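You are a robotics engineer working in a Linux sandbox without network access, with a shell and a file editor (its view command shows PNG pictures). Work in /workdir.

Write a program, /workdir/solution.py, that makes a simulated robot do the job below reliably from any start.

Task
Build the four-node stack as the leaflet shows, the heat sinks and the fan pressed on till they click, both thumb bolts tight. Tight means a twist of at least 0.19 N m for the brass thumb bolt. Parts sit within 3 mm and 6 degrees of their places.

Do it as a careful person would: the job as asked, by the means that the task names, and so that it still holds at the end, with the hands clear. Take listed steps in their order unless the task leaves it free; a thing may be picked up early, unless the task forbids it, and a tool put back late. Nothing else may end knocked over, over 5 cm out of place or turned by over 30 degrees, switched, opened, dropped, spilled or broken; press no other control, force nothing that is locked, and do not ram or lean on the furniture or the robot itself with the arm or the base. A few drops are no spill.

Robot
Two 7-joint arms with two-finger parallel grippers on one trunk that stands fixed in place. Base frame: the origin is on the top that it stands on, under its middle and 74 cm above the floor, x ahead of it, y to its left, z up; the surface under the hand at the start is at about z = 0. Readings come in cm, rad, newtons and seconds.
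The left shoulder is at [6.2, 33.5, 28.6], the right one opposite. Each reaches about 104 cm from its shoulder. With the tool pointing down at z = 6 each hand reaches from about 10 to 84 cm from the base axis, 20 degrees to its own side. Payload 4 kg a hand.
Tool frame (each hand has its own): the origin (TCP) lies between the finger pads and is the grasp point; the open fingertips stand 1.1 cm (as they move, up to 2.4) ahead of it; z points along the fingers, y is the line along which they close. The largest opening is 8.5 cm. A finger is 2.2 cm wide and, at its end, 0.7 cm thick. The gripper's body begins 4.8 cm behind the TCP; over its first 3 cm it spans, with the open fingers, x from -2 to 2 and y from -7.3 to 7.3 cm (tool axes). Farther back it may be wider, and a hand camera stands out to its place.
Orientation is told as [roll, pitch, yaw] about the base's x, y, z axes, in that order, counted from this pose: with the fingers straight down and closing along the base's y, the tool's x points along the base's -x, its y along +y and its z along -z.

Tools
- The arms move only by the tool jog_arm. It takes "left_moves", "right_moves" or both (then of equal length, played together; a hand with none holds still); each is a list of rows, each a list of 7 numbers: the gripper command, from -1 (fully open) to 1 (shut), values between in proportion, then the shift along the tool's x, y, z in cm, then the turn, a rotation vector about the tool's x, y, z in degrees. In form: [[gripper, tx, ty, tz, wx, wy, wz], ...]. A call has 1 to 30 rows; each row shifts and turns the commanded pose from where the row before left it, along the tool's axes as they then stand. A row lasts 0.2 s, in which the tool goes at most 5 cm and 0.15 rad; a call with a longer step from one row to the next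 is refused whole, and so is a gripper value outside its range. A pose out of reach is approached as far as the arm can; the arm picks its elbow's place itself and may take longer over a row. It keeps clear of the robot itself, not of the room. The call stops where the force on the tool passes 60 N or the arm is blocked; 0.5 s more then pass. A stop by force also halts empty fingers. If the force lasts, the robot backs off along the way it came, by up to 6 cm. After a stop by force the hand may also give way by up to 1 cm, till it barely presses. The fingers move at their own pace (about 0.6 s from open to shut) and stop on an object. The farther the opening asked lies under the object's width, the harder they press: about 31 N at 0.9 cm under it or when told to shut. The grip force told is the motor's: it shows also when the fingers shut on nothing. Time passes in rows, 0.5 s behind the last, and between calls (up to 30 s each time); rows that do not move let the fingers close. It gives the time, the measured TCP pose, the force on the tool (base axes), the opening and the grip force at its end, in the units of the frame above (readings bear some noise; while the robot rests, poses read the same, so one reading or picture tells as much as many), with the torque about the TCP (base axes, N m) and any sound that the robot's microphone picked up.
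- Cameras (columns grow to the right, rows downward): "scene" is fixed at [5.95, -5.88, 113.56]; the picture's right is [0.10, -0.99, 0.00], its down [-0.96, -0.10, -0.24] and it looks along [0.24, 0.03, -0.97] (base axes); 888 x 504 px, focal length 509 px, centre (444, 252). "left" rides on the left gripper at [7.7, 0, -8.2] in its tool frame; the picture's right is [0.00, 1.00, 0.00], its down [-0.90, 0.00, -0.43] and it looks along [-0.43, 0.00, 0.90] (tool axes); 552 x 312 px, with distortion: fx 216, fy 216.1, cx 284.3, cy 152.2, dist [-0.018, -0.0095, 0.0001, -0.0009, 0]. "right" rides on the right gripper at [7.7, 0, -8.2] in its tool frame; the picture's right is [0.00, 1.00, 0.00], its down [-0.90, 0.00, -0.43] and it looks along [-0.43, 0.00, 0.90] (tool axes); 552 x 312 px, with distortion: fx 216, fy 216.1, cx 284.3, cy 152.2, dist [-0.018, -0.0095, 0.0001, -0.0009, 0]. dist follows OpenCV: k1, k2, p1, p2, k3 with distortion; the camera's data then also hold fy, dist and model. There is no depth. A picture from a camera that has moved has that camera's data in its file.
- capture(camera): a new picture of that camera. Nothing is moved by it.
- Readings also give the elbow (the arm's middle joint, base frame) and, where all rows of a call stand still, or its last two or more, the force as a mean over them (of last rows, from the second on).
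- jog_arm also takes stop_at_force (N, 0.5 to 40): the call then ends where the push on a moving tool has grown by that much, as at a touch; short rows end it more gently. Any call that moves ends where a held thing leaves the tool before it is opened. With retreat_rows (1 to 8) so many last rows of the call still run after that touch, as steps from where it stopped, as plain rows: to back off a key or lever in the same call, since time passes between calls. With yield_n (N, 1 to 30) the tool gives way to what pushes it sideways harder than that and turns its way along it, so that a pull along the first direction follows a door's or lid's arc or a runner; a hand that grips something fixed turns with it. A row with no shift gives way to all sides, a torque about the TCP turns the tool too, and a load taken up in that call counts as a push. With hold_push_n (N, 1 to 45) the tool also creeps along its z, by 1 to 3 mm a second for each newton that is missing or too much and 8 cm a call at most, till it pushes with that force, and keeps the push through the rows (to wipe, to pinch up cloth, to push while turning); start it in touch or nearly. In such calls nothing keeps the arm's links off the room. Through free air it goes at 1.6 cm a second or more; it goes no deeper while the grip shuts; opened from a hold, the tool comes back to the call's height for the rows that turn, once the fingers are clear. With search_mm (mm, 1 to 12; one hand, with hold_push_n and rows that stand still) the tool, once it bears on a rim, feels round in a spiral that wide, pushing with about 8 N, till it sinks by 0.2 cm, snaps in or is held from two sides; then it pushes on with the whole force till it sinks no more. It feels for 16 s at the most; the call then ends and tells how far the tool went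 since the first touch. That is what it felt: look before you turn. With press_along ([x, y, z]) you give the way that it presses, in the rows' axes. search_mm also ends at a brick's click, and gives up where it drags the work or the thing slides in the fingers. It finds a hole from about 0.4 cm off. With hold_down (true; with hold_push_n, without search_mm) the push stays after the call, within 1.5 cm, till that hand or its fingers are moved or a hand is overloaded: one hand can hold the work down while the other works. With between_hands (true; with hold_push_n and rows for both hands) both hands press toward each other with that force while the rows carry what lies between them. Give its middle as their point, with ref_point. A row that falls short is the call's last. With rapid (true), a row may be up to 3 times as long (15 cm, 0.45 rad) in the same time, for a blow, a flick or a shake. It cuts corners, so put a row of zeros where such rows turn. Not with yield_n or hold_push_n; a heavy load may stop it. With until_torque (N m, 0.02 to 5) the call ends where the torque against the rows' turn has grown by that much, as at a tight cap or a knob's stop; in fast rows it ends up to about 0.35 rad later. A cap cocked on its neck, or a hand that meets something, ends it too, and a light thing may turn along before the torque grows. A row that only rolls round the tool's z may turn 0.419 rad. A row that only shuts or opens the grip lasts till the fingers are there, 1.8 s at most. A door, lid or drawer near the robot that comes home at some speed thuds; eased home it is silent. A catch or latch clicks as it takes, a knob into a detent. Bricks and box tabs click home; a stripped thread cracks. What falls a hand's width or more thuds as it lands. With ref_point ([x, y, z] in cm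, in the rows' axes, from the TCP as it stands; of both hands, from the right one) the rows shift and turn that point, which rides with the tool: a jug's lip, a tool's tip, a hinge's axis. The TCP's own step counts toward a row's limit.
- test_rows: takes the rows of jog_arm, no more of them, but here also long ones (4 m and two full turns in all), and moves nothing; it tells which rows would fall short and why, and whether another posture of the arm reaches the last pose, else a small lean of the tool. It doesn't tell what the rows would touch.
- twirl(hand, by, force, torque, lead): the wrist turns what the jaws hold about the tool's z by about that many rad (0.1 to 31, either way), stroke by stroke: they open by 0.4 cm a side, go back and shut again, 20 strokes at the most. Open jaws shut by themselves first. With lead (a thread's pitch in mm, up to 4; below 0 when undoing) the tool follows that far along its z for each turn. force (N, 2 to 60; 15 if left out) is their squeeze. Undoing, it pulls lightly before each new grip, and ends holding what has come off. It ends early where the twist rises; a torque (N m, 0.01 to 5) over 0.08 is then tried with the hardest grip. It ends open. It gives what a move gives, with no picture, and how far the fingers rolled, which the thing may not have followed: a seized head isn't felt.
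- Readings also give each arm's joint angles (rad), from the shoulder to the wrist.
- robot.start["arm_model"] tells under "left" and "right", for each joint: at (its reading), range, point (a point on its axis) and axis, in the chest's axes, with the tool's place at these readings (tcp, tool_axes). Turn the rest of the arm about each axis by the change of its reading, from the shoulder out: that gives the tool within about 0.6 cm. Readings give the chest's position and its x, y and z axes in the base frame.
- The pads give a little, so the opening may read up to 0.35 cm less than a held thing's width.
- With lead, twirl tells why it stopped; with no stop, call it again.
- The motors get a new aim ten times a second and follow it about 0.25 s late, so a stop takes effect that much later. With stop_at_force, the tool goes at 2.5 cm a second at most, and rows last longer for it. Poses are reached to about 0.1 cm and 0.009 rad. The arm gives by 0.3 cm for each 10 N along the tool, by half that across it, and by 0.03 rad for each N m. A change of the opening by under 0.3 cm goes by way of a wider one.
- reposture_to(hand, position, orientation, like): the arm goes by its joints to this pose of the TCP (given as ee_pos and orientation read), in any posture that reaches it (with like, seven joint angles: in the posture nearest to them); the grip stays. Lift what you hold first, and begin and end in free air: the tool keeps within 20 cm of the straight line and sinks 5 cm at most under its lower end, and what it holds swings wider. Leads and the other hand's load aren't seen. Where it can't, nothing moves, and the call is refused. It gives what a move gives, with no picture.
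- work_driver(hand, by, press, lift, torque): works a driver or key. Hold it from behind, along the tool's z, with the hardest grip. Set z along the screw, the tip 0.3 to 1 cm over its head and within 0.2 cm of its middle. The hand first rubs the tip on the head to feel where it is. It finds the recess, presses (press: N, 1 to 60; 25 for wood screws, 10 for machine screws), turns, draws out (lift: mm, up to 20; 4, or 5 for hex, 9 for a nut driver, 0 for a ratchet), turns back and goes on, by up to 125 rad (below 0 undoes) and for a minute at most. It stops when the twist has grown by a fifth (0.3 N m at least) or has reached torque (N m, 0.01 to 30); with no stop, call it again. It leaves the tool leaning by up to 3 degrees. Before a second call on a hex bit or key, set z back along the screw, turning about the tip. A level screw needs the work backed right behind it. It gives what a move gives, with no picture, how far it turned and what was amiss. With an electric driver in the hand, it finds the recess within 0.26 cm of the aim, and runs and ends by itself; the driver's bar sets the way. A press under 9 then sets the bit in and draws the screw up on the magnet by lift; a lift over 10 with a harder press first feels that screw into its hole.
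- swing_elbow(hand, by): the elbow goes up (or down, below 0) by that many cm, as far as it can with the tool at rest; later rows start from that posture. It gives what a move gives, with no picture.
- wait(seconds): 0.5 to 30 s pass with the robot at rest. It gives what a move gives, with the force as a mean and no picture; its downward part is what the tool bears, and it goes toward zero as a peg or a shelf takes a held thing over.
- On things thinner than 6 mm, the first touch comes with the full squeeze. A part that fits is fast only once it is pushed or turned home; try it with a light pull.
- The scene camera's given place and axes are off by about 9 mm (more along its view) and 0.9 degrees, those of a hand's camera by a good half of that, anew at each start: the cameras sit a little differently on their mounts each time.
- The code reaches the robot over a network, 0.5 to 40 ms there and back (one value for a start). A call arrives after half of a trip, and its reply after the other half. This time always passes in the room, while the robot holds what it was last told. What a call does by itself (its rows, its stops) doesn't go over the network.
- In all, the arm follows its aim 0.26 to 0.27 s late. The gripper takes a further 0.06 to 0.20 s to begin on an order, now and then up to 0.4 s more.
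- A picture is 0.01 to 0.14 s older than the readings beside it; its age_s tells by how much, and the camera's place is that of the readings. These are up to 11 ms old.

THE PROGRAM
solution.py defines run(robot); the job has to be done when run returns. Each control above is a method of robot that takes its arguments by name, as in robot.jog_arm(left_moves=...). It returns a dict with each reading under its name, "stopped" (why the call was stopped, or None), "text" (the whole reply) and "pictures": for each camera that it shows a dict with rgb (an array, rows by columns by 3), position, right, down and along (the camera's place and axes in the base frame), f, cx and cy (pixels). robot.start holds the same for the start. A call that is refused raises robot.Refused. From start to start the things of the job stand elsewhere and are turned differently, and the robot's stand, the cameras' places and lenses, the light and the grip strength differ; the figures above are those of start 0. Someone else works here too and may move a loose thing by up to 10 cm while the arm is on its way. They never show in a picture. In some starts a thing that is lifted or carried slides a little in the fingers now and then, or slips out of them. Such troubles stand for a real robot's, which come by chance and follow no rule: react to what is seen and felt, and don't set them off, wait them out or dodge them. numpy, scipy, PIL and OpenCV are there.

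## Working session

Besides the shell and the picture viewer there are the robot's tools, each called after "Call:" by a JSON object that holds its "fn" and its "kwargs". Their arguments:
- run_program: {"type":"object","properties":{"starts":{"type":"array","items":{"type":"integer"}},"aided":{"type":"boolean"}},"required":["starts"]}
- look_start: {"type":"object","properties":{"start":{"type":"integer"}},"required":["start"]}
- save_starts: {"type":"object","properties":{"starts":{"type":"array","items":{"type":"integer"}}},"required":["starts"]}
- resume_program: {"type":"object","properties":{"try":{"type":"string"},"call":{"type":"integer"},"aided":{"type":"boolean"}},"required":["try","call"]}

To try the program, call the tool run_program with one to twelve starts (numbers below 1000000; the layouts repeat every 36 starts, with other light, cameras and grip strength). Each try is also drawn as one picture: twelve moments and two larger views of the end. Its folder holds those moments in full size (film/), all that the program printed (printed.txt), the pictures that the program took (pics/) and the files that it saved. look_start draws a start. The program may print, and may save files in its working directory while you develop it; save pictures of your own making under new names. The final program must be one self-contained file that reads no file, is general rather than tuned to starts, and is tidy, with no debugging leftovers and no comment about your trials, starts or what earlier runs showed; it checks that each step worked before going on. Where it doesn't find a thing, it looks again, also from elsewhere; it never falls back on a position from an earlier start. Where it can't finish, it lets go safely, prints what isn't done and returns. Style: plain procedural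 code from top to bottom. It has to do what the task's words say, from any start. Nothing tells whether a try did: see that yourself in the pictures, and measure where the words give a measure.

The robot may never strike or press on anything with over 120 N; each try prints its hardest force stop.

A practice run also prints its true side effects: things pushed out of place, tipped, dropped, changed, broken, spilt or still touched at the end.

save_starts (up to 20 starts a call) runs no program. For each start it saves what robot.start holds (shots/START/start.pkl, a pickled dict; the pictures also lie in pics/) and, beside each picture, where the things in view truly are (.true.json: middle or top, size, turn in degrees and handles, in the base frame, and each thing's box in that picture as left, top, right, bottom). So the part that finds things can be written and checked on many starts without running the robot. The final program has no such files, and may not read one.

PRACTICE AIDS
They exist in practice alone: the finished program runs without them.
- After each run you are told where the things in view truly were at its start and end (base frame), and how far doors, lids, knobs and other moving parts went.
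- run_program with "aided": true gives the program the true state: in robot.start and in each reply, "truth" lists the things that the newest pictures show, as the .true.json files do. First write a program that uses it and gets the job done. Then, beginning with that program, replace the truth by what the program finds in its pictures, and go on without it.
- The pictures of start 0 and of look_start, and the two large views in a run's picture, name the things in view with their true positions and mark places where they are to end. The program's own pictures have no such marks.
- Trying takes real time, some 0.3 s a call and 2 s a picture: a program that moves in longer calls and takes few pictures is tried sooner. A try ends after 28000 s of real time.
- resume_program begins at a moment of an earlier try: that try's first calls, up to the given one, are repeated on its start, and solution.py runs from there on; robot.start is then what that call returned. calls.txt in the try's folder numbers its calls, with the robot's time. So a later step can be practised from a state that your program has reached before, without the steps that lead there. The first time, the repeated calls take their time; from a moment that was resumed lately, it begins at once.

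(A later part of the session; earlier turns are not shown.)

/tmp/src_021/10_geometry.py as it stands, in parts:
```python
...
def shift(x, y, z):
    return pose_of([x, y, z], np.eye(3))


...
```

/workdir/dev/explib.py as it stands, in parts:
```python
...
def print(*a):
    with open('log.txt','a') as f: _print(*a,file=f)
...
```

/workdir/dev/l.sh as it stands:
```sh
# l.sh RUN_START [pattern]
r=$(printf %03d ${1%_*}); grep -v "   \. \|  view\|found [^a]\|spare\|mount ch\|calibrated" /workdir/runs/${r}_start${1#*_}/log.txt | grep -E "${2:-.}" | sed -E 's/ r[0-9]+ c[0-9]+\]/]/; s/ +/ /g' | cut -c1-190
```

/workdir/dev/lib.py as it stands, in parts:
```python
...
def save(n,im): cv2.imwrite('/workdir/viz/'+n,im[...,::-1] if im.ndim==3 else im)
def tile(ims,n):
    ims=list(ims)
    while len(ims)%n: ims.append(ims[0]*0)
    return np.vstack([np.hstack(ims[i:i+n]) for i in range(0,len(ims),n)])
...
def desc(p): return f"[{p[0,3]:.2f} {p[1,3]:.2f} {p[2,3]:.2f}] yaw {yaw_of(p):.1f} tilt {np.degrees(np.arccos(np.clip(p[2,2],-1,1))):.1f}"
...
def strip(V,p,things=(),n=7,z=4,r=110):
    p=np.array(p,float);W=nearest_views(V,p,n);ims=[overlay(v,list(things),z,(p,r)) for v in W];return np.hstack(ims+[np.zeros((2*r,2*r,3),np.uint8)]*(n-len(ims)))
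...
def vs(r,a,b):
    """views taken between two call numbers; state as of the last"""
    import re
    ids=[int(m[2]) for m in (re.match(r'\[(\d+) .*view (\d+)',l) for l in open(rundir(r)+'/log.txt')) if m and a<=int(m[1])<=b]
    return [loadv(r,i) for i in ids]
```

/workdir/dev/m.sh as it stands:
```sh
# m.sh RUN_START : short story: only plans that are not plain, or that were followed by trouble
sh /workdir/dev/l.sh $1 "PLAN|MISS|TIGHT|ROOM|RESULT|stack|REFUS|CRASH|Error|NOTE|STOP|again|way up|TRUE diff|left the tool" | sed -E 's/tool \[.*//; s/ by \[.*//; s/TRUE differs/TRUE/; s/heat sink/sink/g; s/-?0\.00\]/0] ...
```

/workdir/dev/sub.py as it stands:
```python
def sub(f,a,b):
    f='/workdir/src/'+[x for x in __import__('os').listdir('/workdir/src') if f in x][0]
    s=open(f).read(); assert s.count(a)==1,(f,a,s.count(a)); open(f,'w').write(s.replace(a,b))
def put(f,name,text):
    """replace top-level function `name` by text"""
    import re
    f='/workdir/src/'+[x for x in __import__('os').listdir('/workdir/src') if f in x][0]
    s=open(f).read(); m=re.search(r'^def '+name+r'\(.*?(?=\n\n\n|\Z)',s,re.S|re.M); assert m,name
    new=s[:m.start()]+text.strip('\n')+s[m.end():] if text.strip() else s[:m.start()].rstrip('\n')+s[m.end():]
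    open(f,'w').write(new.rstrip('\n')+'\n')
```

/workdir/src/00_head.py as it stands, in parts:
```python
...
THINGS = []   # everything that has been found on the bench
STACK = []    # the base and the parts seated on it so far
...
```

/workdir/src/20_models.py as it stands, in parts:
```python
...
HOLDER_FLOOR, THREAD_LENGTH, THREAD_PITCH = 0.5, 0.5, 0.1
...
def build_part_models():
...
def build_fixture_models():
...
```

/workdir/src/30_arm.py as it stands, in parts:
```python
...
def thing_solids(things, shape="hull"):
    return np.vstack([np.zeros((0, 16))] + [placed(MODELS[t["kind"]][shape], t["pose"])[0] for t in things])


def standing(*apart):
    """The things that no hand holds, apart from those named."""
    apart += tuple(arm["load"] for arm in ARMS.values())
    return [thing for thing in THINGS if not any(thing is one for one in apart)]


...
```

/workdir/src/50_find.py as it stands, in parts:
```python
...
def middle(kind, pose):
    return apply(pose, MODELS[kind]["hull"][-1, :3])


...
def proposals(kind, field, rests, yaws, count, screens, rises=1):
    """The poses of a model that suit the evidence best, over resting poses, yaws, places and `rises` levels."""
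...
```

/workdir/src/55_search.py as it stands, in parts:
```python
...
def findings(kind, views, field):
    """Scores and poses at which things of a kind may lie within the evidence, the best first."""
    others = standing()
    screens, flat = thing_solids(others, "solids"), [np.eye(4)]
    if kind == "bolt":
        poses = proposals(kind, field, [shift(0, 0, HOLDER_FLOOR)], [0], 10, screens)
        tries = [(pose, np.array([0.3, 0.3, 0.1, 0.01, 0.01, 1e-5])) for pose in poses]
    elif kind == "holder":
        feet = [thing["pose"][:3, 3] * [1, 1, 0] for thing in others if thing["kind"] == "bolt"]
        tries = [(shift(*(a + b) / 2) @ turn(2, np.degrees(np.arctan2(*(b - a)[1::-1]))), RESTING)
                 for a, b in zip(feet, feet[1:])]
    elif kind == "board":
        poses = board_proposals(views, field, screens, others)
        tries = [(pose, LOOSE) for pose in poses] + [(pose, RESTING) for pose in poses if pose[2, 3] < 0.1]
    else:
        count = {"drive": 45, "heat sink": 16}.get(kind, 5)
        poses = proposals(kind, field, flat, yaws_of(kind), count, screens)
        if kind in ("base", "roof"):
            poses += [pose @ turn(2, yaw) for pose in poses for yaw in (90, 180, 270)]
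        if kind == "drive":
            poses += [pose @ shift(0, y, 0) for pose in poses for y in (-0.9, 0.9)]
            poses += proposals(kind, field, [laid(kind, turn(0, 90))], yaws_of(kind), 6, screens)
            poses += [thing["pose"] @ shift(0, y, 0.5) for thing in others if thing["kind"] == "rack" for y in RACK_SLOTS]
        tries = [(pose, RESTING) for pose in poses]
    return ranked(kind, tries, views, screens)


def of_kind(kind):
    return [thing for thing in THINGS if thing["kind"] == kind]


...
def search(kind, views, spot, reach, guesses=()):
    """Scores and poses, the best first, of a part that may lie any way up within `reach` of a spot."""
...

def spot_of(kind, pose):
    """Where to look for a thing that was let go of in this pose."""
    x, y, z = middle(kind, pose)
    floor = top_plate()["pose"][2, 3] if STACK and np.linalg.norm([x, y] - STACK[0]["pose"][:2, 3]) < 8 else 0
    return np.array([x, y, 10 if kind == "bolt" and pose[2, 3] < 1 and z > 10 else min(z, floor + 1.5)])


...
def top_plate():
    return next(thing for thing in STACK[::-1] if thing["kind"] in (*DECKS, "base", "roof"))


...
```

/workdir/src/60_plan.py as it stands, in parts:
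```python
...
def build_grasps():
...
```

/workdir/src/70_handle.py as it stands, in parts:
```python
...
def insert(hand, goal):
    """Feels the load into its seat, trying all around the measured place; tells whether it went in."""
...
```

```bash
cd /workdir && cat src/70_handle.py src/80_job.py
```

```text
# ---------------------------------------------------------------- picking and placing

SEAT_DEPTHS = {"drive": 0.9, "heat sink": 0.24, "fan": 0.8}
CLICKING = ("heat sink", "fan")


def screens_for(*things):
    return thing_solids([one for one in THINGS if not any(one is thing for thing in things)], "solids")


def let_go(hand):
    """Opens the fingers a little and draws them up and away."""
    arm = ARMS[hand]
    arm["load"]["pose"] = tool_pose(hand) @ arm["load"]["in hand"]
    arm["load"]["tumbled"] |= load_lost(hand)
    set_opening(hand, max(arm["load"]["width"], reading(hand, "opening")) + RELEASE_GAP)
    arm["load"] = None
    move_line(hand, lifted(arm["aim"], USUAL_RISE), 1.0, stop_at_force=15)


def approach(plan):
    """Brings the fingers down beside a thing, after a last look that it is still there; tells whether they got there."""
    thing, hand, kind = plan["thing"], plan["hand"], plan["thing"]["kind"]
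    set_opening(hand, plan["opening"])
    if not travel(hand, plan["posture"]):
        return False
    above = ARMS[hand]["aim"]
    pose, score = fit(kind, thing["pose"], [take_view(hand)], screens_for(thing), RESTING / 3, rounds=(6, 1))
    if kind == "bolt" and pose[2, 2] > 0.9:
        pose = shift(*(pose - thing["pose"])[:3, 3]) @ thing["pose"]
    LOG("last look", kind, round(score, 2), step_between(thing["pose"], pose) * [10, 10, 10, 57, 57, 57])  #DEV
    if score < 0.08 or not same_pose(kind, pose, thing["pose"], 0.3, 6):
        if not alike(MISSES, plan["tool"], 4, 180).any():
            return False
        pose = thing["pose"]
    tool, thing["pose"] = pose @ inverse(thing["pose"]) @ plan["tool"], pose
    move_line(hand, tool, 0.5, stop_at_force=6)
    if distance(tool_pose(hand), tool) < 0.35:
        return True
    move_line(hand, above, 1.0)
    return False


def push(plan):
    """Shoves a thing along the bench; tells whether the fingers went all the way."""
    thing, hand = plan["thing"], plan["hand"]
    if not approach(plan):
        return False
    thing["shoved"] = unit(plan["stroke"])
    done = move_line(hand, shift(*plan["stroke"]) @ ARMS[hand]["aim"], 0.4,
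                     stop_at_force=25 if thing["kind"] == "base" else 6)
    move_line(hand, shift(*-0.6 * thing["shoved"]) @ ARMS[hand]["aim"], 0.5)
    move_line(hand, lifted(ARMS[hand]["aim"], USUAL_RISE), 1.0, stop_at_force=15)
    return done


def pick_up(plan):
    """Grasps a thing and lifts it; tells whether the hand then holds it."""
    thing, hand, width = plan["thing"], plan["hand"], plan["grasp"]["width"]
    arm, rise = ARMS[hand], rise_of(thing["kind"], thing["pose"])
    if not approach(plan):
        return False
    tool, tip = arm["aim"], shift(0, 0, 2)
    above = lifted(tool, rise, plan["slant"])
    offset = step_between(tool_pose(hand) @ tip, thing["pose"] @ plan["grasp"]["pose"] @ tip) * [1, 0, 1, 0, 1, 0]
    thing["in hand"] = tip @ nudge(offset) @ inverse(plan["grasp"]["pose"] @ tip)
    thing["width"], arm["load"] = width, thing
    least = width - 0.4 if plan["job"] == "seat" else 0.7
    if least < set_opening(hand, 0) < plan["opening"] - 0.5:
        move_line(hand, above, 0.5, stop_at_force=15)
        if load_lost(hand) or distance(tool_pose(hand), tool) > rise - 1:
            return not load_lost(hand)
        move_line(hand, tool, 0.5, stop_at_force=6)
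    set_opening(hand, plan["opening"])
    arm["load"] = None
    move_line(hand, above, 1.0)
    return False


def check_load(hand, view):
    """Measures how the load sits in the fingers, where it may have slid down and turned."""
    load = ARMS[hand]["load"]
    kind, pads = load["kind"], view["tool"] @ shift(0, 0, 1.8)
    tight, wide = np.array([0.06, 0.04, 0.03, 0.005, 0.01, 0.01]), np.array([0.2, 0.04, 0.15, 0.01, 0.08, 0.01])
    if kind in ("heat sink", "drive", "bolt"):
        wide = tight * [1, 1, 4, 1, 1, 1]
    pose, score = fit(kind, load["pose"], [view], thing_solids([]), tight, pads, (6, 1))
    slid, slid_score = max((fit(kind, shift(0, 0, -drop) @ load["pose"], [view], thing_solids([]), wide, pads, (30, 10, 1))
                            for drop in (0.1, 0.35, 0.6, 0.85)), key=lambda entry: entry[1])
    LOG("in hand", round(score, 2), step_between(pads, pose @ inverse(load["pose"]) @ pads) * [10, 10, 10, 57, 57, 57], round(slid_score, 2), step_between(pads, slid @ inverse(load["pose"]) @ pads) * [10, 10, 10, 57, 57, 57], "SLID" * int(slid_score > 1.25 * score))  #DEV
    load["pose"] = slid if slid_score > 1.25 * score else pose
    load["in hand"] = inverse(view["tool"]) @ load["pose"]


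def check_plate(view):
    """The pose of the stack's top plate in a picture; None if its place is in plain sight and it is not there."""
    plate, screens = top_plate(), screens_for(top_plate())
    pose, score = fit(plate["kind"], plate["pose"], [view], screens, RESTING / 3, rounds=(10, 1))
    LOG("support", plate["kind"], round(score, 2), round(exposure(plate["kind"], plate["pose"], view, screens), 2), step_between(plate["pose"], pose) * [10, 10, 10, 57, 57, 57])  #DEV
    if score < 0.1:
        return None if exposure(plate["kind"], plate["pose"], view, screens) > 0.3 else plate["pose"]
    if plate is STACK[0] or not same_pose(plate["kind"], pose, plate["pose"], 0.25, 2):
        shift_thing(plate, pose)
    return pose


def measured_seat(kind, plate_pose, view):
    """Where the next part has to go. Plates are set halfway toward the stack's axis, so that the bolt holes stay in line."""
    support, offset = seat_of(kind)
    pose = plate_pose @ inverse(top_plate()["pose"]) @ support["pose"]
    if kind in (*DECKS, "roof"):
        pose = support["pose"] @ nudge(step_between(support["pose"], pose) / 2)
    if kind == "heat sink":
        pose = fit("board", pose, [view], screens_for(support), RESTING / 4, rounds=(6, 1))[0]
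    return pose @ offset


def heard_snap():
    return "snap" in STATE["reply"]["text"].partition("heard")[2]


def set_down(hand, tool, start, force):
    """Lowers the load from `start` cm above a tool pose until it bears; tells how much too high it stays."""
    if move_line(hand, lifted(tool, start), 1.0, stop_at_force=6):
        move_line(hand, lifted(tool, -0.5), 0.15, stop_at_force=force)
    LOG("down", (tool_pose(hand) - tool)[:3, 3] * 10)  #DEV
    return tool_pose(hand)[2, 3] - tool[2, 3]


def spiral(tool, number, stretch):
    """One of the level shifts of a tool that cover a growing oval, long in the way that a load can slide."""
    x, y = 0.06 * np.sqrt(number) * np.array([stretch * np.cos(2.4 * number), np.sin(2.4 * number)])
    return shift(*x * np.cross(tool[:3, 1], [0, 0, 1]) + y * tool[:3, 1] * [1, 1, 0]) @ tool


def insert(hand, goal):
    """Feels the load into its seat, trying all around the measured place; tells whether it went in."""
    load = ARMS[hand]["load"]
    tool, depth = goal @ inverse(load["in hand"]), SEAT_DEPTHS.get(load["kind"], 0.6)
    heights = [depth]
    for number in range(11):
        heights.append(set_down(hand, spiral(tool, number, 1.3), max(heights) + 0.4, 4))
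        sunk = heights[-1] < max(0.3 * depth, max(heights[1:]) - 0.85 * depth)
        if load["kind"] in CLICKING:
            if sunk and not heard_snap():
                move_line(hand, lifted(ARMS[hand]["aim"], -1), 0.1, stop_at_force=14)
            sunk = heard_snap()
        if load_lost(hand) or heights[-1] > depth + 1:
            break
        if sunk:
            return not move_line(hand, lifted(ARMS[hand]["aim"], -0.6), 0.1, stop_at_force=4)
        move_line(hand, lifted(ARMS[hand]["aim"], max(heights) + 0.3 - heights[-1]), 1.0)
    return False


def insert_bolt(hand, goal):
    """Feeds a bolt down its hole, feeling around wherever its tip meets a rim; tells whether it went to the bottom."""
    tool, height, number = goal @ inverse(ARMS[hand]["load"]["in hand"]), rise_of("bolt", goal) - 1.6, 0
    while number < 30 and not load_lost(hand):
        reached = set_down(hand, spiral(tool, number, 2.0), height + 0.4, 2.5)
        if reached < 0.3:
            return not load_lost(hand)
        if reached < height - 2.2:
            tool, height, number = spiral(tool, number, 2.0), reached, 0
        number += 1
        move_line(hand, lifted(ARMS[hand]["aim"], max(height - reached, 0) + 0.3), 1.0)
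    return False


def sits_well(hand, thing, goal):
    """Whether the part that the hand has just let go of is seen in its seat, if need be from more sides."""
    views = [take_view(hand)]
    for more, spread in ((0, RESTING / 3), (2, LOOSE / 3)):
        views += look_around(middle(thing["kind"], goal), more)
        pose, score = fit(thing["kind"], goal, views, screens_for(thing), spread, rounds=(10, 1))
        LOG("after", thing["kind"], round(score, 2), step_between(goal, pose) * [10, 10, 10, 57, 57, 57])  #DEV
        if score > (0.1 if more else 0.17) and same_pose(thing["kind"], pose, goal, 0.25, 4):
            return True
    return False


def seat_load(plan):
    """Carries the load to the stack, sets it in its seat and lets go; tells whether it sits there."""
    thing, hand, kind = plan["thing"], plan["hand"], plan["thing"]["kind"]
    for _ in range(2):
        if load_lost(hand) or not travel(hand, plan["arrival"]):
            return False
        view = take_view(hand)
        plate_pose = None if load_lost(hand) else check_plate(view)
        if plate_pose is None:
            return False
        check_load(hand, view)
        goal = measured_seat(kind, plate_pose, view)
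        if insert_bolt(hand, goal) if kind == "bolt" else insert(hand, goal):
            let_go(hand)
            return kind in CLICKING or sits_well(hand, thing, goal)
        move_line(hand, lifted(ARMS[hand]["aim"], view["tool"][2, 3] - tool_pose(hand)[2, 3]), 0.5, stop_at_force=15)
    return False


def set_aside(hand, goals=()):
    """Puts the load down at one of the goals or else on any free spot; failing that, on what is right below it."""
    load = ARMS[hand]["load"]
    for places in [goals] + [free_places(load, ways) for ways in attitudes(load["kind"])]:
        if load_lost(hand) or not len(places):
            continue
        tools, rise = places @ inverse(load["in hand"]), rise_of(load["kind"], places[0])
        costs, joints = grasp_costs(hand, tools, (load["width"], load["width"] + RELEASE_GAP), rise, standing())
        best = np.argmin(costs + 0.3 * abs(joints - reading(hand, "joint angles")).max(axis=1))
        if np.isfinite(costs[best]) and travel(hand, joints[best]):
            if rise > USUAL_RISE:
                insert_bolt(hand, places[best])
            else:
                set_down(hand, tools[best], 1.5, 3)
            break
    else:
        if not load_lost(hand):
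            move_line(hand, shift(0, 0, 2.5 - tool_pose(hand)[2, 3]) @ ARMS[hand]["aim"], 0.5, stop_at_force=3)
    let_go(hand)


def carry_out(plan):
    """Pushes, moves or seats a thing as planned, and leaves the hand empty; tells whether that worked."""
    hand = plan["hand"]
    if plan["job"] == "push":
        return push(plan)
    worked = pick_up(plan) and (plan["job"] == "detour" or seat_load(plan))
    if ARMS[hand]["load"]:
        seat_missed = not worked and not load_lost(hand)
        set_aside(hand, [plan["goal"]] * (plan["job"] == "detour"))
        if seat_missed:
            find_stack()
    return worked


def attempt(plan):
    """Carries out a plan and, unless the thing is then seated, finds out where it has got to."""
    thing, kind, place = plan["thing"], plan["thing"]["kind"], plan["thing"]["pose"]
    thing["sure"] = carry_out(plan)
    if not thing["sure"]:
        LOG("MISS")  #DEV
        MISSES.append(plan["tool"])
        thing["misses"] = thing.get("misses", 0) + 1
    if thing["sure"] and plan["job"] == "seat":
        thing.update(seated=True, pose=seat_pose(kind))
    elif not find_again(thing):
        search_bench(kind)
    if kind == "board" and place[2, 3] > 0.3 and distance(place, thing["pose"]) > 5:
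        look_under(place)


def install(kind):
    """Puts the next part of a kind on the stack; tells whether it is there."""
    surveys = 0
    for number in range(1, 25):
        plan = cheapest(next_plans(kind))
        if "thing" in plan: LOG("PLAN", kind, plan["job"] if plan["thing"]["sure"] else "look", plan["thing"]["kind"] * (plan["thing"]["kind"] != kind), plan["hand"], round(plan["cost"], 1), DESC(plan["thing"]["pose"]), "to " + DESC(plan["goal"]) if plan["job"] != "seat" else "", "SLANT" * bool(plan.get("slant")), "tool", DESC(inverse(plan["thing"]["pose"]) @ plan["tool"]), round(plan["opening"], 1), plan.get("stroke", ""))  #DEV
        if (plan["cost"] >= NO_WAY and surveys < 3) or number % 10 == 0:
            surveys += 1
            LOG("NOTE survey for", kind, plan["cost"])  #DEV
            search_bench(kind)
        elif "thing" not in plan:
            break
        elif plan["thing"]["sure"]:
            attempt(plan)
        else:
            find_again(plan["thing"])
        for thing in of_kind(kind):
            if same_pose(kind, thing["pose"], seat_pose(kind), 0.25, 4) and (thing["seated"] or kind not in CLICKING):
                thing.update(seated=True, pose=seat_pose(kind))
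                STACK.append(thing)
                return True
    return False


# ---------------------------------------------------------------- the bolts

RUNNING_TORQUE = 0.1
FINAL_TORQUES = (0.27, 0.25, 0.235, 0.22)   # N m, less each time the knob slips; the task asks for at least 0.19


def make_room():
    """Shoves the bare base away from the robot's column if no hand could turn a bolt where it stands."""
    for _ in range(3):
        cost = stroke_cost(STACK[0])
        plans = [plan for plan in plan_push(STACK[0], (1.5, 3, 4.5), stroke_cost) if plan["cost"] < cost] if cost > 14 else []
        LOG("ROOM", cost, cheapest(plans)["cost"], cheapest(plans).get("stroke"))  #DEV
        if not plans:
            return
        if not push(cheapest(plans)):
            MISSES.append(cheapest(plans)["tool"])
        find_stack()


def turn_down(hand, start, angle):
    """Turns a knob stroke by stroke, held lightly while it runs free; tells whether it twice bore a final torque."""
    turned, firm, holds, slips = 0.0, False, 0, 0
    whole_thread = 360 * THREAD_LENGTH / THREAD_PITCH
    for _ in range(150):
        move_line(hand, start, 3.5)
        set_opening(hand, 0 if firm else KNOB_WIDTH - 0.4)
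        stroke, pace, torque = (40, 0.6, FINAL_TORQUES[min(slips, 3)]) if firm else (angle, 3.5, RUNNING_TORQUE)
        move_line(hand, start @ turn(2, stroke) @ shift(0, 0, THREAD_PITCH * stroke / 360), pace, until_torque=torque)
        resisted = stopped_by("torque")
        turned += np.degrees(step_between(start, tool_pose(hand))[5])
        LOG("stroke", round(turned), firm, resisted, reading(hand, "ft_force"), reading(hand, "ft_torque")[2], reading(hand, "finger_force"))  #DEV
        start = shift(*np.clip(0.004 * reading(hand, "ft_force"), -0.03, 0.03) * [1, 1, 0]) @ start
        holds = holds + 1 if firm and resisted else 0
        slips = slips if resisted else (slips + 1) * firm
        firm = resisted or turned > 1.15 * whole_thread
        set_opening(hand, KNOB_WIDTH + 1.0)
        if holds == 2 or turned > 1.4 * whole_thread:
            break
    move_line(hand, start, 3.5)
    return holds == 2


def knob_offset(bolt, hole, view):
    """How far a bolt's knob is seen from where it sits when screwed home, as a shift."""
    spread = np.array([0.05, 0.05, 0.15, 1e-5, 1e-5, 1e-5])
    fits = [fit("bolt", shift(0, 0, rise) @ hole, [view], screens_for(bolt), spread, rounds=(10, 1)) for rise in (0, THREAD_LENGTH)]
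    LOG("knob", *[((pose - hole)[:3, 3] * 10, round(score, 2)) for pose, score in fits])  #DEV
    return (max(fits, key=lambda entry: entry[1])[0] - hole)[:3, 3]


def tighten(bolt):
    """Screws a bolt that stands in its hole down to the final torque; tells whether it is then tight and home."""
    home = inverse(top_plate()["pose"]) @ shift(0, 0, -THREAD_LENGTH) @ bolt["pose"]
    for _ in range(3):
        plans = plan_strokes(top_plate()["pose"] @ home, standing(bolt))
        if not plans:
            return False
        plan = min(plans, key=lambda one: one["cost"] + np.sum(miss_costs(one["tool"])))
        hand = plan["hand"]
        LOG("TIGHTEN", hand, plan["angle"], plan["cost"], plan["posture"])  #DEV
        MISSES.append(plan["tool"])
        set_opening(hand, KNOB_WIDTH + 1.0)
        view = take_view(hand) if travel(hand, plan["posture"]) else None
        roof = check_plate(view) if view else None
        if roof is None:
            find_stack()
            continue
        start = plan["tool"].copy()
        start[:2, 3] = (roof @ home)[:2, 3] + knob_offset(bolt, roof @ home, view)[:2]
        move_line(hand, lifted(start, 3.0))
        tight = move_line(hand, start, 0.5, stop_at_force=5) and turn_down(hand, start, plan["angle"])
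        move_line(hand, lifted(start, 4.0), 1.0)
        view = take_view(hand)
        roof = check_plate(view)
        if tight and roof is not None and knob_offset(bolt, roof @ home, view)[2] < 0.6 * THREAD_LENGTH:
            return True
    return False


# ---------------------------------------------------------------- the job

def build(undone):
    """Works through the list of steps and strikes out each one that is done."""
    first_survey()
    for _ in range(2):
        if not of_kind("base"):
            search_bench("base")
    if not of_kind("base"):
        return
    STACK.extend(of_kind("base"))
    STACK[0]["seated"] = True
    for thing in standing(*STACK):
        if thing["kind"] in ORDER and not thing["sure"]:
            find_again(thing)
    make_room()
    for kind in ORDER:
        if not install(kind):
            return
        undone.remove(f"fit the {kind}")
    for bolt in [thing for thing in STACK if thing["kind"] == "bolt"]:
        if tighten(bolt):
            undone.remove("tighten a bolt")


def run(robot):
    for collection in (STATE, ARMS, THINGS, STACK, MISSES):
        collection.clear()
    STATE.update(robot=robot, reply=robot.start)
    for hand in HANDS:
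        learn_arm(hand)
    build_part_models()
    build_fixture_models()
    build_grasps()
    undone = [f"fit the {kind}" for kind in ORDER] + ["tighten a bolt"] * 2
    try:
        build(undone)
    except robot.Refused as refusal:
        print("The robot refused a call:", refusal)
    for hand in sorted(HANDS, key=parked):
        if ARMS[hand]["load"]:
            set_aside(hand)
        park(hand)
    print("Not done: " + ", ".join(undone) if undone else "The stack is built and both bolts are tight.")
    LOG("RESULT", undone)  #DEV
```

```bash
cd /workdir && cat dev/drop.py | head -80; cat dev/trace.py | head -120; sh dev/m.sh 25_78 200 | tail -40
```

```text
# dev only: lets go of loads on purpose to exercise the recovery
_CAP=4200
_rp=reposture; _DR=np.random.default_rng(); _dropped=set()
def reposture(hand,start,end):
    l=ARMS[hand]['load']
    if l and id(l) not in _dropped and not load_lost(hand) and _DR.random()<{'bolt':.2,'fan':.2,'roof':.15,'drive':.09,'heat sink':.1}.get(l['kind'],.06):
        _dropped.add(id(l)); _rp(hand,start,start+(end-start)*_DR.uniform(.15,.9))
        LOG('NOTE DROP',l['kind'],DESC(tool_pose(hand)@l['in hand']))
        set_opening(hand,l['width']+1); set_opening(hand,0); return False
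    return _rp(hand,start,end)


# ---- development tracing
import pickle as _pk, time as _tm, traceback as _tb
_CAP=globals().get('_CAP',3200); _T0=_tm.time(); _N={'calls':0,'view':0}
def LOG(*a):
    with open('log.txt','a') as f:
        with np.printoptions(precision=2,suppress=True,linewidth=250): print(f"[{_N['calls']} {STATE.get('reply',{}).get('time_s',0):.0f}s r{_tm.time()-_T0:.0f} c{_tm.process_time():.0f}]",*a,file=f)
class _Spy:
    def __init__(s,r): s.r=r; s.start=r.start; s.Refused=r.Refused
    def __getattr__(s,n):
        def f(**k):
            if STATE['reply']['time_s']>_CAP: raise SystemError('time cap')
            try: r=getattr(s.r,n)(**k)
            except s.Refused as e: LOG('REFUSED',n,str(e)[:200],k.get('position'),k.get('like')); raise
            _N['calls']+=1
            if n not in('capture','wait','test_rows'):
                h=k.get('hand') or ('left' if 'left_moves' in k else 'right')
                ex=[l[:230] for l in r['text'].split('\n') if not l.startswith(('left_','right_','time_s','chest','left joints','right joints'))]
                ex=['TOUCH' if 'as much as was asked' in e else e for e in ex]
                dq=f" dq={abs(np.array(k['like'])-r[h+'_joint angles']).max():.2f}" if 'like' in k else ''
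                LOG('  .',n[:5],h[0],np.array(r[h+'_ee_pos']),np.degrees(r[h+'_orientation']).round(1),'F',np.array(r[h+'_ft_force']),'o',r[h+'_opening'],dq,{a:b for a,b in k.items() if a not in('hand','position','orientation','like','left_moves','right_moves')} or '',*ex)
            if n=='capture' and r.get('truth'): _N['truth']=r['truth']; _truth(r,k['camera'])
            return r
        return f
_NAMES={'stack base':'base','node board':'board','silver drive':'drive','white roof':'roof','black heat sink':'heat sink','brass thumb bolt':'bolt','black fan':'fan'}
_said=set()
def _truth(r,h):
    l=ARMS[h]['load']
    if l: l['pose']=tool_pose(h)@l['in hand']
    for t in r['truth']:
        k=_NAMES.get(t['name'],t['name']); c=[u for u in THINGS if u['kind']==k]
        if not c: continue
        mid=lambda u: apply(u['pose'],[0,0,KNOB_TOP/2]) if k=='bolt' else middle(k,u['pose'])
        u=min(c,key=lambda u:np.linalg.norm(mid(u)-t['centre'])); d=t['centre']-mid(u)
        if u is l and np.linalg.norm(d)<3: LOG('TRUE load',k,'off(tool mm)',d@tool_pose(h)[:3,:3]*10,'tilt',t['tilt'],round(np.degrees(np.arccos(min(u['pose'][2,2],1)))))
        elif np.linalg.norm(d)>.35 and (k,*t['centre']) not in _said: _said.add((k,*t['centre'])); LOG('TRUE differs',k,t['centre'],t['yaw'],t['tilt'],'by',d)
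_mv=make_view
def make_view(hand,picture):
    v=_mv(hand,picture); v['id']=_N['view']; _N['view']+=1
    _pk.dump({'view':v,'stack':STACK,'arms':ARMS,'things':THINGS,'state':{k:(x if k!='reply' else {a:b for a,b in x.items() if a!='pictures'}) for k,x in STATE.items() if k not in('robot','views')},'calls':_N['calls'],'truth':_N.get('truth')},open(f"v{v['id']:03d}.pkl",'wb'))
    LOG('  view',v['id'],hand); return v
_run=run
def run(robot):
    try: _run(_Spy(robot))
    except SystemError as e: LOG('STOP',e)
    except Exception: LOG('CRASH',_tb.format_exc()); raise
    finally: LOG('END')
def DESC(p): return f"[{p[0,3]:.2f} {p[1,3]:.2f} {p[2,3]:.2f}] yaw {np.degrees(np.arctan2(p[1,0],p[0,0])):.1f} tilt {np.degrees(np.arccos(np.clip(p[2,2],-1,1))):.1f}"
[355]   ag sink 13 0.3 [49.17 -21.72 1.32] y35 tilt 2.6
[361] way up sink 1.38 0.0
[417] PLAN drive detour right 5.8 [62.71 -33.07 0] y179 to [44.59 12.83 0] y-168 
[437] TRUE drive [44.3, 12.8, 1.1] -168.0 0
[443]   ag drive 13 0.2 [44.34 12.92 0.01] y-167 tilt 0.1
[461] PLAN sink push right 9.5 [57.07 -44.07 0] y154 to [52.15 -44.94 0] y154 
[474] TRUE sink [52.6, -44.7, 0.7] -26.0 0
[481]   ag sink 13 0.33 [52.66 -44.82 0] y152
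[481] PLAN sink detour left 8.8 [52.66 -44.82 0] y152 to [44.07 18.71 0] y-108 
[501] TRUE sink [44.1, 18.7, 0.7] 71.0 0
[507]   ag sink 13 0.43 [44.08 18.68 0] y71
[507] PLAN sink seat left 0.9 [44.08 18.68 0] y71 
[515] NOTE DROP sink [44.32 18.48 15.13] y71 tilt 0.3
[519] MISS
[522] TRUE sink [44.2, 18.5, 0.7] 63.0 0
[528]   ag sink 13 0.42 [44.17 18.49 0] y63
[534] way up sink 4.46 0.0
[553] PLAN roof seat left 0.4 [41.83 -4.51 0] y-92 
[565] NOTE DROP roof [28.77 -5.94 17.50] y-87 tilt 0.2
[569] MISS
[578]   ag roof 13 0.3 [28.76 -5.91 12.91] y-87 tilt 3.5
[595] PLAN fan seat left 1.2 [60.69 22.19 0] y57 
[604] NOTE DROP fan [61.03 22.15 14.75] y57 tilt 0.2
[608] MISS
[617]   ag fan 13 0.5 [61.02 22.14 0] y146
[654] PLAN bolt seat right 0.5 [54.61 -38.59 0.56] y-0 tilt 0.1 
[663] MISS
[672]   ag bolt 13 0.07 [43.79 -27.79 0.30] y85 tilt 86.0
[681]   ag bolt 27 0.04 [71.77 -27.29 0.30] y-87 tilt 86.0
[700]   ag bolt 8 0.04 [72.00 -27.30 0.30] y-87 tilt 86.0
[752] NOTE moved rack 0.54 [47.82 -20.19 0] y-0 [46.70 -17.40 0] y5
[752] NOTE moved holder 0.54 [54.59 -36.02 0] y91 [54.05 -29.02 0] y106
[752] NOTE survey for bolt 30
[807] NOTE survey for bolt 30
[859] NOTE survey for bolt 30
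[911] NOTE candidate bolt 0.08 [29.95 -13.87 16.39] y178 tilt 88.7
[920]   ag bolt 13 0.06 [28.89 -13.66 16.40] y175 tilt 89.6
[929]   ag bolt 27 0.1 [29.32 -13.26 12.51] y175 tilt 87.2
[940]   ag bolt 8 0.06 [29.32 -13.24 12.51] y175 tilt 87.2
[942] RESULT ['fit the bolt', 'tighten a bolt', 'tighten a bolt']
```

```bash
cd /workdir && cat dev/lib.py; cat dev/m.sh dev/l.sh dev/c.sh; ls; ls runs* | tail -30
```

```text
import glob,pickle,json,sys,time,os
for _f in sorted(glob.glob('/workdir/src/*.py')): exec(compile(open(_f).read(),_f,'exec'))
np.set_printoptions(precision=2,suppress=True,linewidth=220)
def LOG(*a): pass
class Fake: pass
def start_of(s):
    r=Fake();r.start=pickle.load(open(f'/workdir/shots/{s}/start.pkl','rb'));STATE.clear();THINGS.clear();STATE.update(robot=r,reply=r.start)
    for h in HANDS: learn_arm(h)
    return [make_view(h,r.start['pictures'][h]) for h in HANDS]
def truth(s):
    T={}
    for c in ['scene','left','right']:
        for t in json.load(open(f'/workdir/shots/{s%36}/pics/000_{c}.true.json'))['things']: T[(t['name'],tuple(t['centre']))]=t
    return list(T.values())
def rundir(r):
    a,_,b=str(r).partition('_'); return sorted(glob.glob(f'/workdir/runs/{int(a):03d}_start'+(b or '*')))[0]
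def loadv(r,i,state=True):
    d=pickle.load(open(f'{rundir(r)}/v{i:03d}.pkl','rb'))
    if state:
        ARMS.clear();ARMS.update(d['arms']);THINGS[:]=d['things'];STACK[:]=d.get('stack',[]);STATE.clear();STATE.update(d['state'])
    return d['view']
def nviews(r): return len(glob.glob(rundir(r)+'/v*.pkl'))
def save(n,im): cv2.imwrite('/workdir/viz/'+n,im[...,::-1] if im.ndim==3 else im)
def tile(ims,n):
    ims=list(ims)
    while len(ims)%n: ims.append(ims[0]*0)
    return np.vstack([np.hstack(ims[i:i+n]) for i in range(0,len(ims),n)])
def survey_of(r,n=18):
    f=f'/tmp/sv_{r}.pkl'
    if not os.path.exists(f):
        V=[loadv(r,i) for i in range(min(n,nviews(r)))]; THINGS.clear()
        for h in HANDS: ARMS[h]['mount']=np.eye(4); calibrate_by_features(h,V)
        find_walls(V); pickle.dump((V,ARMS,STATE),open(f,'wb'))
    V,a,s=pickle.load(open(f,'rb')); ARMS.clear();ARMS.update(a);STATE.clear();STATE.update(s);THINGS.clear(); return V
def mosaic(V,z,x0,x1,y0,y1,res=.1,p=6):
    X,Y=np.meshgrid(np.arange(x1,x0,-res),np.arange(y1,y0,-res),indexing='ij');P=np.dstack([X,Y,X*0+z]);acc=0;W=1e-12
    for v in V:
        px=project(v,P);w=(sample(open_pixels(v),px,cv2.INTER_NEAREST)*(30/np.linalg.norm(P-camera_pose(v)[:3,3],axis=2))**p)[...,None]
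        acc=acc+w*sample(v['rgb'],px);W=W+w
    return (acc/W).astype(np.uint8)
def yaw_of(p): return np.degrees(np.arctan2(p[1,0],p[0,0]))
def desc(p): return f"[{p[0,3]:.2f} {p[1,3]:.2f} {p[2,3]:.2f}] yaw {yaw_of(p):.1f} tilt {np.degrees(np.arccos(np.clip(p[2,2],-1,1))):.1f}"
def overlay(v,things,z=2,crop=None):
    im=cv2.resize(v['rgb'],None,fx=z,fy=z,interpolation=cv2.INTER_CUBIC); S=thing_solids(things,'solids')
    for t in things:
        if 'edges' not in MODELS[t['kind']]: continue
        e=MODELS[t['kind']]['edges'];p=apply(t['pose'],e[:,:3]);p+=e[:,6:]*unit(np.cross(e[:,3:6]@t['pose'][:3,:3].T,p-camera_pose(v)[:3,3]))
        for q in (project(v,p[in_sight(v,p,S)])+.5)*z-.5: cv2.circle(im,(int(q[0]*16),int(q[1]*16)),10 if z<3 else 16,(255,0,255) if 'red' not in t['kind'] and t['kind']!='mat' else (0,255,255),-1,cv2.LINE_AA,4)
    if crop is not None:
        c=project(v,np.array(crop[0],float))*z;r=crop[1]; im=cv2.warpAffine(im,np.float32([[1,0,int(r-c[0])],[0,1,int(r-c[1])]]),(2*r,2*r))
    return im
DESC=desc
NAMES={'stack base':'base','node board':'board','silver drive':'drive','white roof':'roof','black heat sink':'heat sink'}
def check(s):
    out=[]
    for t in truth(s):
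        k=NAMES.get(t['name'],t['name']); c=[u for u in THINGS if u['kind']==k]
        if k not in MODELS: continue
        if not c: out.append(f'MISSING {k}');continue
        u=min(c,key=lambda u:np.linalg.norm(middle(k,u['pose'])-t['centre']));d=np.linalg.norm(middle(k,u['pose'])-t['centre']);per=MODELS[k]['period']
        dy=abs((yaw_of(u['pose'])-t['yaw']+per/2)%per-per/2);dt=abs(np.degrees(np.arccos(min(u['pose'][2,2],1)))-t['tilt'])
        if d>.25 or dy>(6 if k=='heat sink' else 2.5) or dt>3: out.append(f"BAD {k} {t['centre']} yaw {t['yaw']} tilt {t['tilt']}: d {d:.2f} dyaw {dy:.1f} dtilt {dt:.1f} sc {u['score']:.2f}")
    return out
def world(r):
    V=survey_of(r);a,s,T=pickle.load(open(f'/workdir/dev/world_{r.split("_")[1]}.pkl','rb'));ARMS.update(a);THINGS[:]=T
    for v in V: v.pop('open',0)
    STATE['side wall']-=0.4*(STATE['side wall']%.25==0)
    return V
def strip(V,p,things=(),n=7,z=4,r=110):
    p=np.array(p,float);W=nearest_views(V,p,n);ims=[overlay(v,list(things),z,(p,r)) for v in W];return np.hstack(ims+[np.zeros((2*r,2*r,3),np.uint8)]*(n-len(ims)))
def by_calls(r,c):
    for i in range(nviews(r)):
        if pickle.load(open(f'{rundir(r)}/v{i:03d}.pkl','rb'))['calls']>=c: return loadv(r,i)
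def vs(r,a,b):
    """views taken between two call numbers; state as of the last"""
    import re
    ids=[int(m[2]) for m in (re.match(r'\[(\d+) .*view (\d+)',l) for l in open(rundir(r)+'/log.txt')) if m and a<=int(m[1])<=b]
    return [loadv(r,i) for i in ids]
# m.sh RUN_START : short story: only plans that are not plain, or that were followed by trouble
sh /workdir/dev/l.sh $1 "PLAN|MISS|TIGHT|ROOM|RESULT|stack|REFUS|CRASH|Error|NOTE|STOP|again|way up|TRUE diff|left the tool" | sed -E 's/tool \[.*//; s/ by \[.*//; s/TRUE differs/TRUE/; s/heat sink/sink/g; s/-?0\.00\]/0]/g; s/ tilt 0\.0//g; s/found again/  ag/; s/(  ag.*yaw.*) \[.*/\1/; s/([0-9]\.[0-9]{2})[0-9]+/\1/g; s/ [0-9]+s\]/]/; s/(TIGHTEN [a-z]+ [0-9]+).*/\1/; s/ yaw (-?[0-9]+)\.[0-9]/ y\1/g' | awk '/PLAN/&&/ seat /{ held=$0; next} {if(held&&/MISS|TRUE|NOTE/) print held; held=""; print}' | cut -c1-${2:-125}
# l.sh RUN_START [pattern]
r=$(printf %03d ${1%_*}); grep -v "   \. \|  view\|found [^a]\|spare\|mount ch\|calibrated" /workdir/runs/${r}_start${1#*_}/log.txt | grep -E "${2:-.}" | sed -E 's/ r[0-9]+ c[0-9]+\]/]/; s/ +/ /g' | cut -c1-190
# c.sh RUN_START from to : all lines for calls from..to
r=$(printf %03d ${1%_*}); awk -v a=$2 -v b=$3 '{n=substr($1,2)+0} n>=a&&n<=b' /workdir/runs/${r}_start${1#*_}/log.txt | sed -E "s/ r[0-9]+ c[0-9]+\]/]/; s/ +/ /g; s/'stop_at_force': /f/" | cut -c1-${4:-200}
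dev
pics
runs
shots
solution.py
src
start0
viz
023_start43
023_start51
023_start59
023_start62
023_start64
023_start66
024_start100
024_start101
024_start102
024_start103
024_start107
024_start74
024_start77
024_start79
024_start82
024_start93
024_start95
024_start98
025_start106
025_start129
025_start131
025_start139
025_start73
025_start75
025_start78
025_start80
025_start84
025_start87
025_start91
025_start97
```

```bash
cd /workdir && sh dev/c.sh 25_78 652 676 260
```

```text
[652 1365s] . jog_a r [29.49 -0.34 21.8 ] [ 0. 0.1 -152. ] F [ 0. 0.7 -0.1] o 2.96 {f15}
[654 1369s] view 115 right
[654 1369s] after bolt 0.2 [-0.22 0.64 -0. 0. 0. 0. ]
[654 1369s] PLAN bolt seat right 0.5 [54.61 -38.59 0.56] yaw -0.0 tilt 0.1 tool [-0.00 0.22 15.50] yaw 90.0 tilt 170.0 3.2 
[655 1369s] . jog_a r [29.5 -0.34 21.79] [ 0. 0.1 -152. ] F [-0.8 -0.3 0.3] o 3.13 
[656 1370s] . repos r [ 54.53 -38.36 22.07] [ 0. -9.8 -90. ] F [ 0.5 -0.6 -0.3] o 3.13 dq=0.04 
[658 1378s] view 116 right
[658 1378s] last look bolt 0.32 [ 0.84 0.12 -0. -0. -0. -0. ]
[659 1378s] . jog_a r [ 54.66 -38.44 16.05] [ 0. -9.8 -90. ] F [0.1 0.2 0.3] o 3.13 {f6}
[660 1381s] . jog_a r [ 54.66 -38.45 16.05] [ -0.1 -9.9 -90. ] F [ 0.1 -0.3 -0.2] o 2.47 
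[661 1382s] . jog_a r [ 54.65 -38.43 21.66] [ -0.1 -9.8 -90. ] F [0.5 0.2 0.5] o 0.0 {f15} stopped in row 12 (right hand): the held thing left the tool; the commanded pose is now the measured one
[662 1385s] . jog_a r [ 54.65 -38.43 21.66] [ -0.1 -9.8 -90. ] F [ 0.6 -0.1 0.2] o 2.88 
[663 1386s] . jog_a r [ 54.7 -38.48 26.69] [ 0. -9.8 -90. ] F [0.1 0.8 0.1] o 2.88 {f15}
[663 1389s] MISS
[664 1389s] . repos r [ 54.27 -36.4 16.56] [ -0.3 -15.1 -80. ] F [ 0.1 0.3 -0.4] o 2.88 dq=0.01 
[666 1392s] view 117 right
[667 1392s] . repos r [ 56.8 -38.59 16.6 ] [ 0. -15. 180.] F [0.6 0.1 0.2] o 2.88 dq=0.01 
[669 1398s] view 118 right
[670 1398s] . repos r [ 50.34 -35.91 15.95] [-18.1 0. 80. ] F [ 1.2 0.9 -0.3] o 2.91 dq=0.05 
[672 1405s] view 119 right
[672 1405s] found again bolt 13 0.07 [43.79 -27.79 0.30] yaw 85.7 tilt 86.0 [ 57.59 -28.83 1.27]
[673 1405s] . repos r [ 46.96 -37.91 25.2 ] [-18.1 0. 80. ] F [-0.4 -0.2 0.2] o 2.9 dq=0.05 
[675 1410s] view 120 right
[676 1410s] . repos r [ 49.77 -25.36 22.01] [ 32.1 14.8 180. ] F [-0.3 -0.4 0.3] o 2.9 dq=0.01 
```

```bash
cd /workdir && cat dev/sub.py
python - <<'E'
import sys; sys.path.insert(0,'dev'); from sub import *
put('55_','spot_of','''def spot_of(kind, pose):
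    """Where to look for a thing that was let go of in this pose; for a bolt so high that the hand stays above it."""
    x, y, z = middle(kind, pose)
    floor = top_plate()["pose"][2, 3] if STACK and np.linalg.norm([x, y] - STACK[0]["pose"][:2, 3]) < 8 else 0
    return np.array([x, y, np.clip(z, 11, floor + 11) if kind == "bolt" else min(z, floor + 1.5)])
''')
sub('55_','''        poses = proposals(kind, field, [shift(0, 0, HOLDER_FLOOR)], [0], 10, screens)
''','''        without_holes = thing_solids(standing(*of_kind("holder")), "solids")
        poses = proposals(kind, field, [shift(0, 0, HOLDER_FLOOR)], [0], 10, without_holes)
''')
E
cat > /tmp/t1.py <<'E'
exec(open('/workdir/dev/lib.py').read())
build_part_models();build_fixture_models();build_grasps()
V=vs('25_78',753,807)
print(len(V),[ (t['kind'],desc(t['pose'])) for t in THINGS if t['kind'] in('bolt','holder')])
t=time.time()
for s,p in search('bolt',V,np.array([54,-33,11.]),13)[:4]: print(round(s,2),desc(p))
print(time.time()-t)
E
python /tmp/t1.py; tail -30 runs/025_start78/printed.txt; ls runs/025_start78 | grep -v pkl
```

```text
def sub(f,a,b):
    f='/workdir/src/'+[x for x in __import__('os').listdir('/workdir/src') if f in x][0]
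    s=open(f).read(); assert s.count(a)==1,(f,a,s.count(a)); open(f,'w').write(s.replace(a,b))
def put(f,name,text):
    """replace top-level function `name` by text"""
    import re
    f='/workdir/src/'+[x for x in __import__('os').listdir('/workdir/src') if f in x][0]
    s=open(f).read(); m=re.search(r'^def '+name+r'\(.*?(?=\n\n\n|\Z)',s,re.S|re.M); assert m,name
    new=s[:m.start()]+text.strip('\n')+s[m.end():] if text.strip() else s[:m.start()].rstrip('\n')+s[m.end():]
    open(f,'w').write(new.rstrip('\n')+'\n')
16 [('bolt', '[29.27 -0.38 1.30] yaw -91.9 tilt 0.0'), ('holder', '[54.05 -29.02 0.00] yaw 106.5 tilt 0.0')]
0.14 [54.84 -31.54 0.43] yaw 0.0 tilt 1.0
0.01 [55.77 -27.41 0.46] yaw -0.0 tilt 0.1
0.01 [56.33 -29.36 0.48] yaw -0.0 tilt 0.6
0.01 [54.83 -34.16 0.49] yaw -0.0 tilt 0.1
3.4994962215423584
Not done: fit the bolt, tighten a bolt, tighten a bolt
calls.txt
film
film.png
log.txt
pics
printed.txt
solution.py
```

```bash
cd /workdir && grep -l "found again fan" runs/*/log.txt | while read f; do echo $f; grep -E "again fan|differs fan" $f | cut -c1-150 | head -12; done
```

```text
runs/022_start55/log.txt
[742 1473s r1325 c182] found again fan 13 0.25 [45.20 -21.88 1.90] yaw 153.4 tilt 179.4 [ 45.2  -21.89   0.9 ]
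[751 1488s r1348 c194] found again fan 27 0.52 [45.21 -21.92 -0.10] yaw 63.7 tilt 0.1 [ 45.21 -21.92   0.9 ]
[760 1514s r1372 c200] found again fan 8 0.55 [45.18 -21.93 -0.10] yaw 63.6 tilt 0.1 [ 45.18 -21.93   0.9 ]
runs/023_start51/log.txt
[556 1063s r897 c113] found again fan 13 0.56 [48.27 -18.03 -0.00] yaw 146.4 tilt 0.0 [ 48.27 -18.03   1.  ]
runs/025_start129/log.txt
[827 1769s r2048 c264] found again fan 13 0.42 [24.50 -18.70 14.98] yaw -4.6 tilt 179.6 [ 24.49 -18.7   13.98]
[891 1903s r2216 c310] found again fan 13 0.1 [23.05 -22.32 14.88] yaw -4.2 tilt 83.5 [ 22.98 -23.31  15.  ]
[900 1932s r2278 c331] found again fan 27 0.1 [24.43 -18.88 16.98] yaw 175.3 tilt 177.7 [ 24.47 -18.87  15.98]
[909 1968s r2313 c343] found again fan 8 0.09 [27.21 -20.35 14.88] yaw 86.0 tilt 78.9 [ 28.19 -20.41  15.08]
[918 1994s r2336 c352] found again fan 13 0.1 [29.06 -19.68 4.23] yaw 86.9 tilt 92.6 [ 30.06 -19.73   4.18]
[927 2015s r2367 c370] found again fan 27 0.13 [29.03 -19.41 4.06] yaw 85.5 tilt 91.8 [ 30.02 -19.49   4.03]
[936 2046s r2397 c384] found again fan 8 0.1 [24.92 -13.66 13.04] yaw 175.2 tilt 0.9 [ 24.93 -13.68  14.04]
[1001 2184s r2514 c426] found again fan 13 0.08 [39.67 -29.93 3.39] yaw 179.2 tilt 78.4 [ 39.68 -28.95   3.6 ]
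[1010 2209s r2555 c444] found again fan 27 0.11 [22.35 -25.50 6.15] yaw 114.3 tilt 177.1 [ 22.4  -25.51   5.15]
[1020 2243s r2589 c457] found again fan 8 0.12 [25.19 -26.95 5.78] yaw 176.7 tilt 176.1 [ 25.16 -26.89   4.78]
[1029 2267s r2616 c467] found again fan 13 0.09 [27.72 -15.58 15.77] yaw 84.5 tilt 84.6 [ 28.71 -15.68  15.87]
[1038 2293s r2667 c487] found again fan 27 0.1 [23.54 -19.03 16.77] yaw -2.7 tilt 178.1 [ 23.54 -18.99  15.77]
runs/025_start131/log.txt
[823 1757s r2159 c347] found again fan 13 0.54 [63.44 26.21 -0.07] yaw 26.4 tilt 0.4 [63.44 26.22  0.93]
runs/025_start73/log.txt
[481 1005s r1311 c133] found again fan 13 0.63 [50.13 13.76 0.00] yaw 51.8 tilt 0.0 [50.13 13.76  1.  ]
runs/025_start78/log.txt
[617 1272s r1683 c207] found again fan 13 0.5 [61.02 22.14 -0.00] yaw 146.8 tilt 0.0 [61.02 22.14  1.  ]
runs/025_start80/log.txt
[574 1170s r1573 c227] found again fan 13 0.58 [62.46 29.97 -0.00] yaw -103.4 tilt 0.0 [62.46 29.97  1.  ]
runs/025_start97/log.txt
[940 2029s r2346 c377] found again fan 13 0.46 [50.85 5.82 -0.10] yaw 148.9 tilt 0.3 [50.85  5.82  0.9 ]
```

```bash
cd /workdir && cat > /tmp/t2.py <<'E'
exec(open('/workdir/dev/lib.py').read())
build_part_models();build_fixture_models();build_grasps()
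rows=[]
for r,c,p in (('22_55',742,[45.2,-21.9,2]),('25_129',827,[24.5,-18.7,15]),('25_97',940,[50.85,5.82,2]),('25_131',823,[63.4,26.2,2])):
    V=vs(r,c-9,c); rows.append(strip(V,p,n=3,z=4,r=150))
save('a.png',tile(rows,2))
E
python /tmp/t2.py
```

```text
(no output)
```

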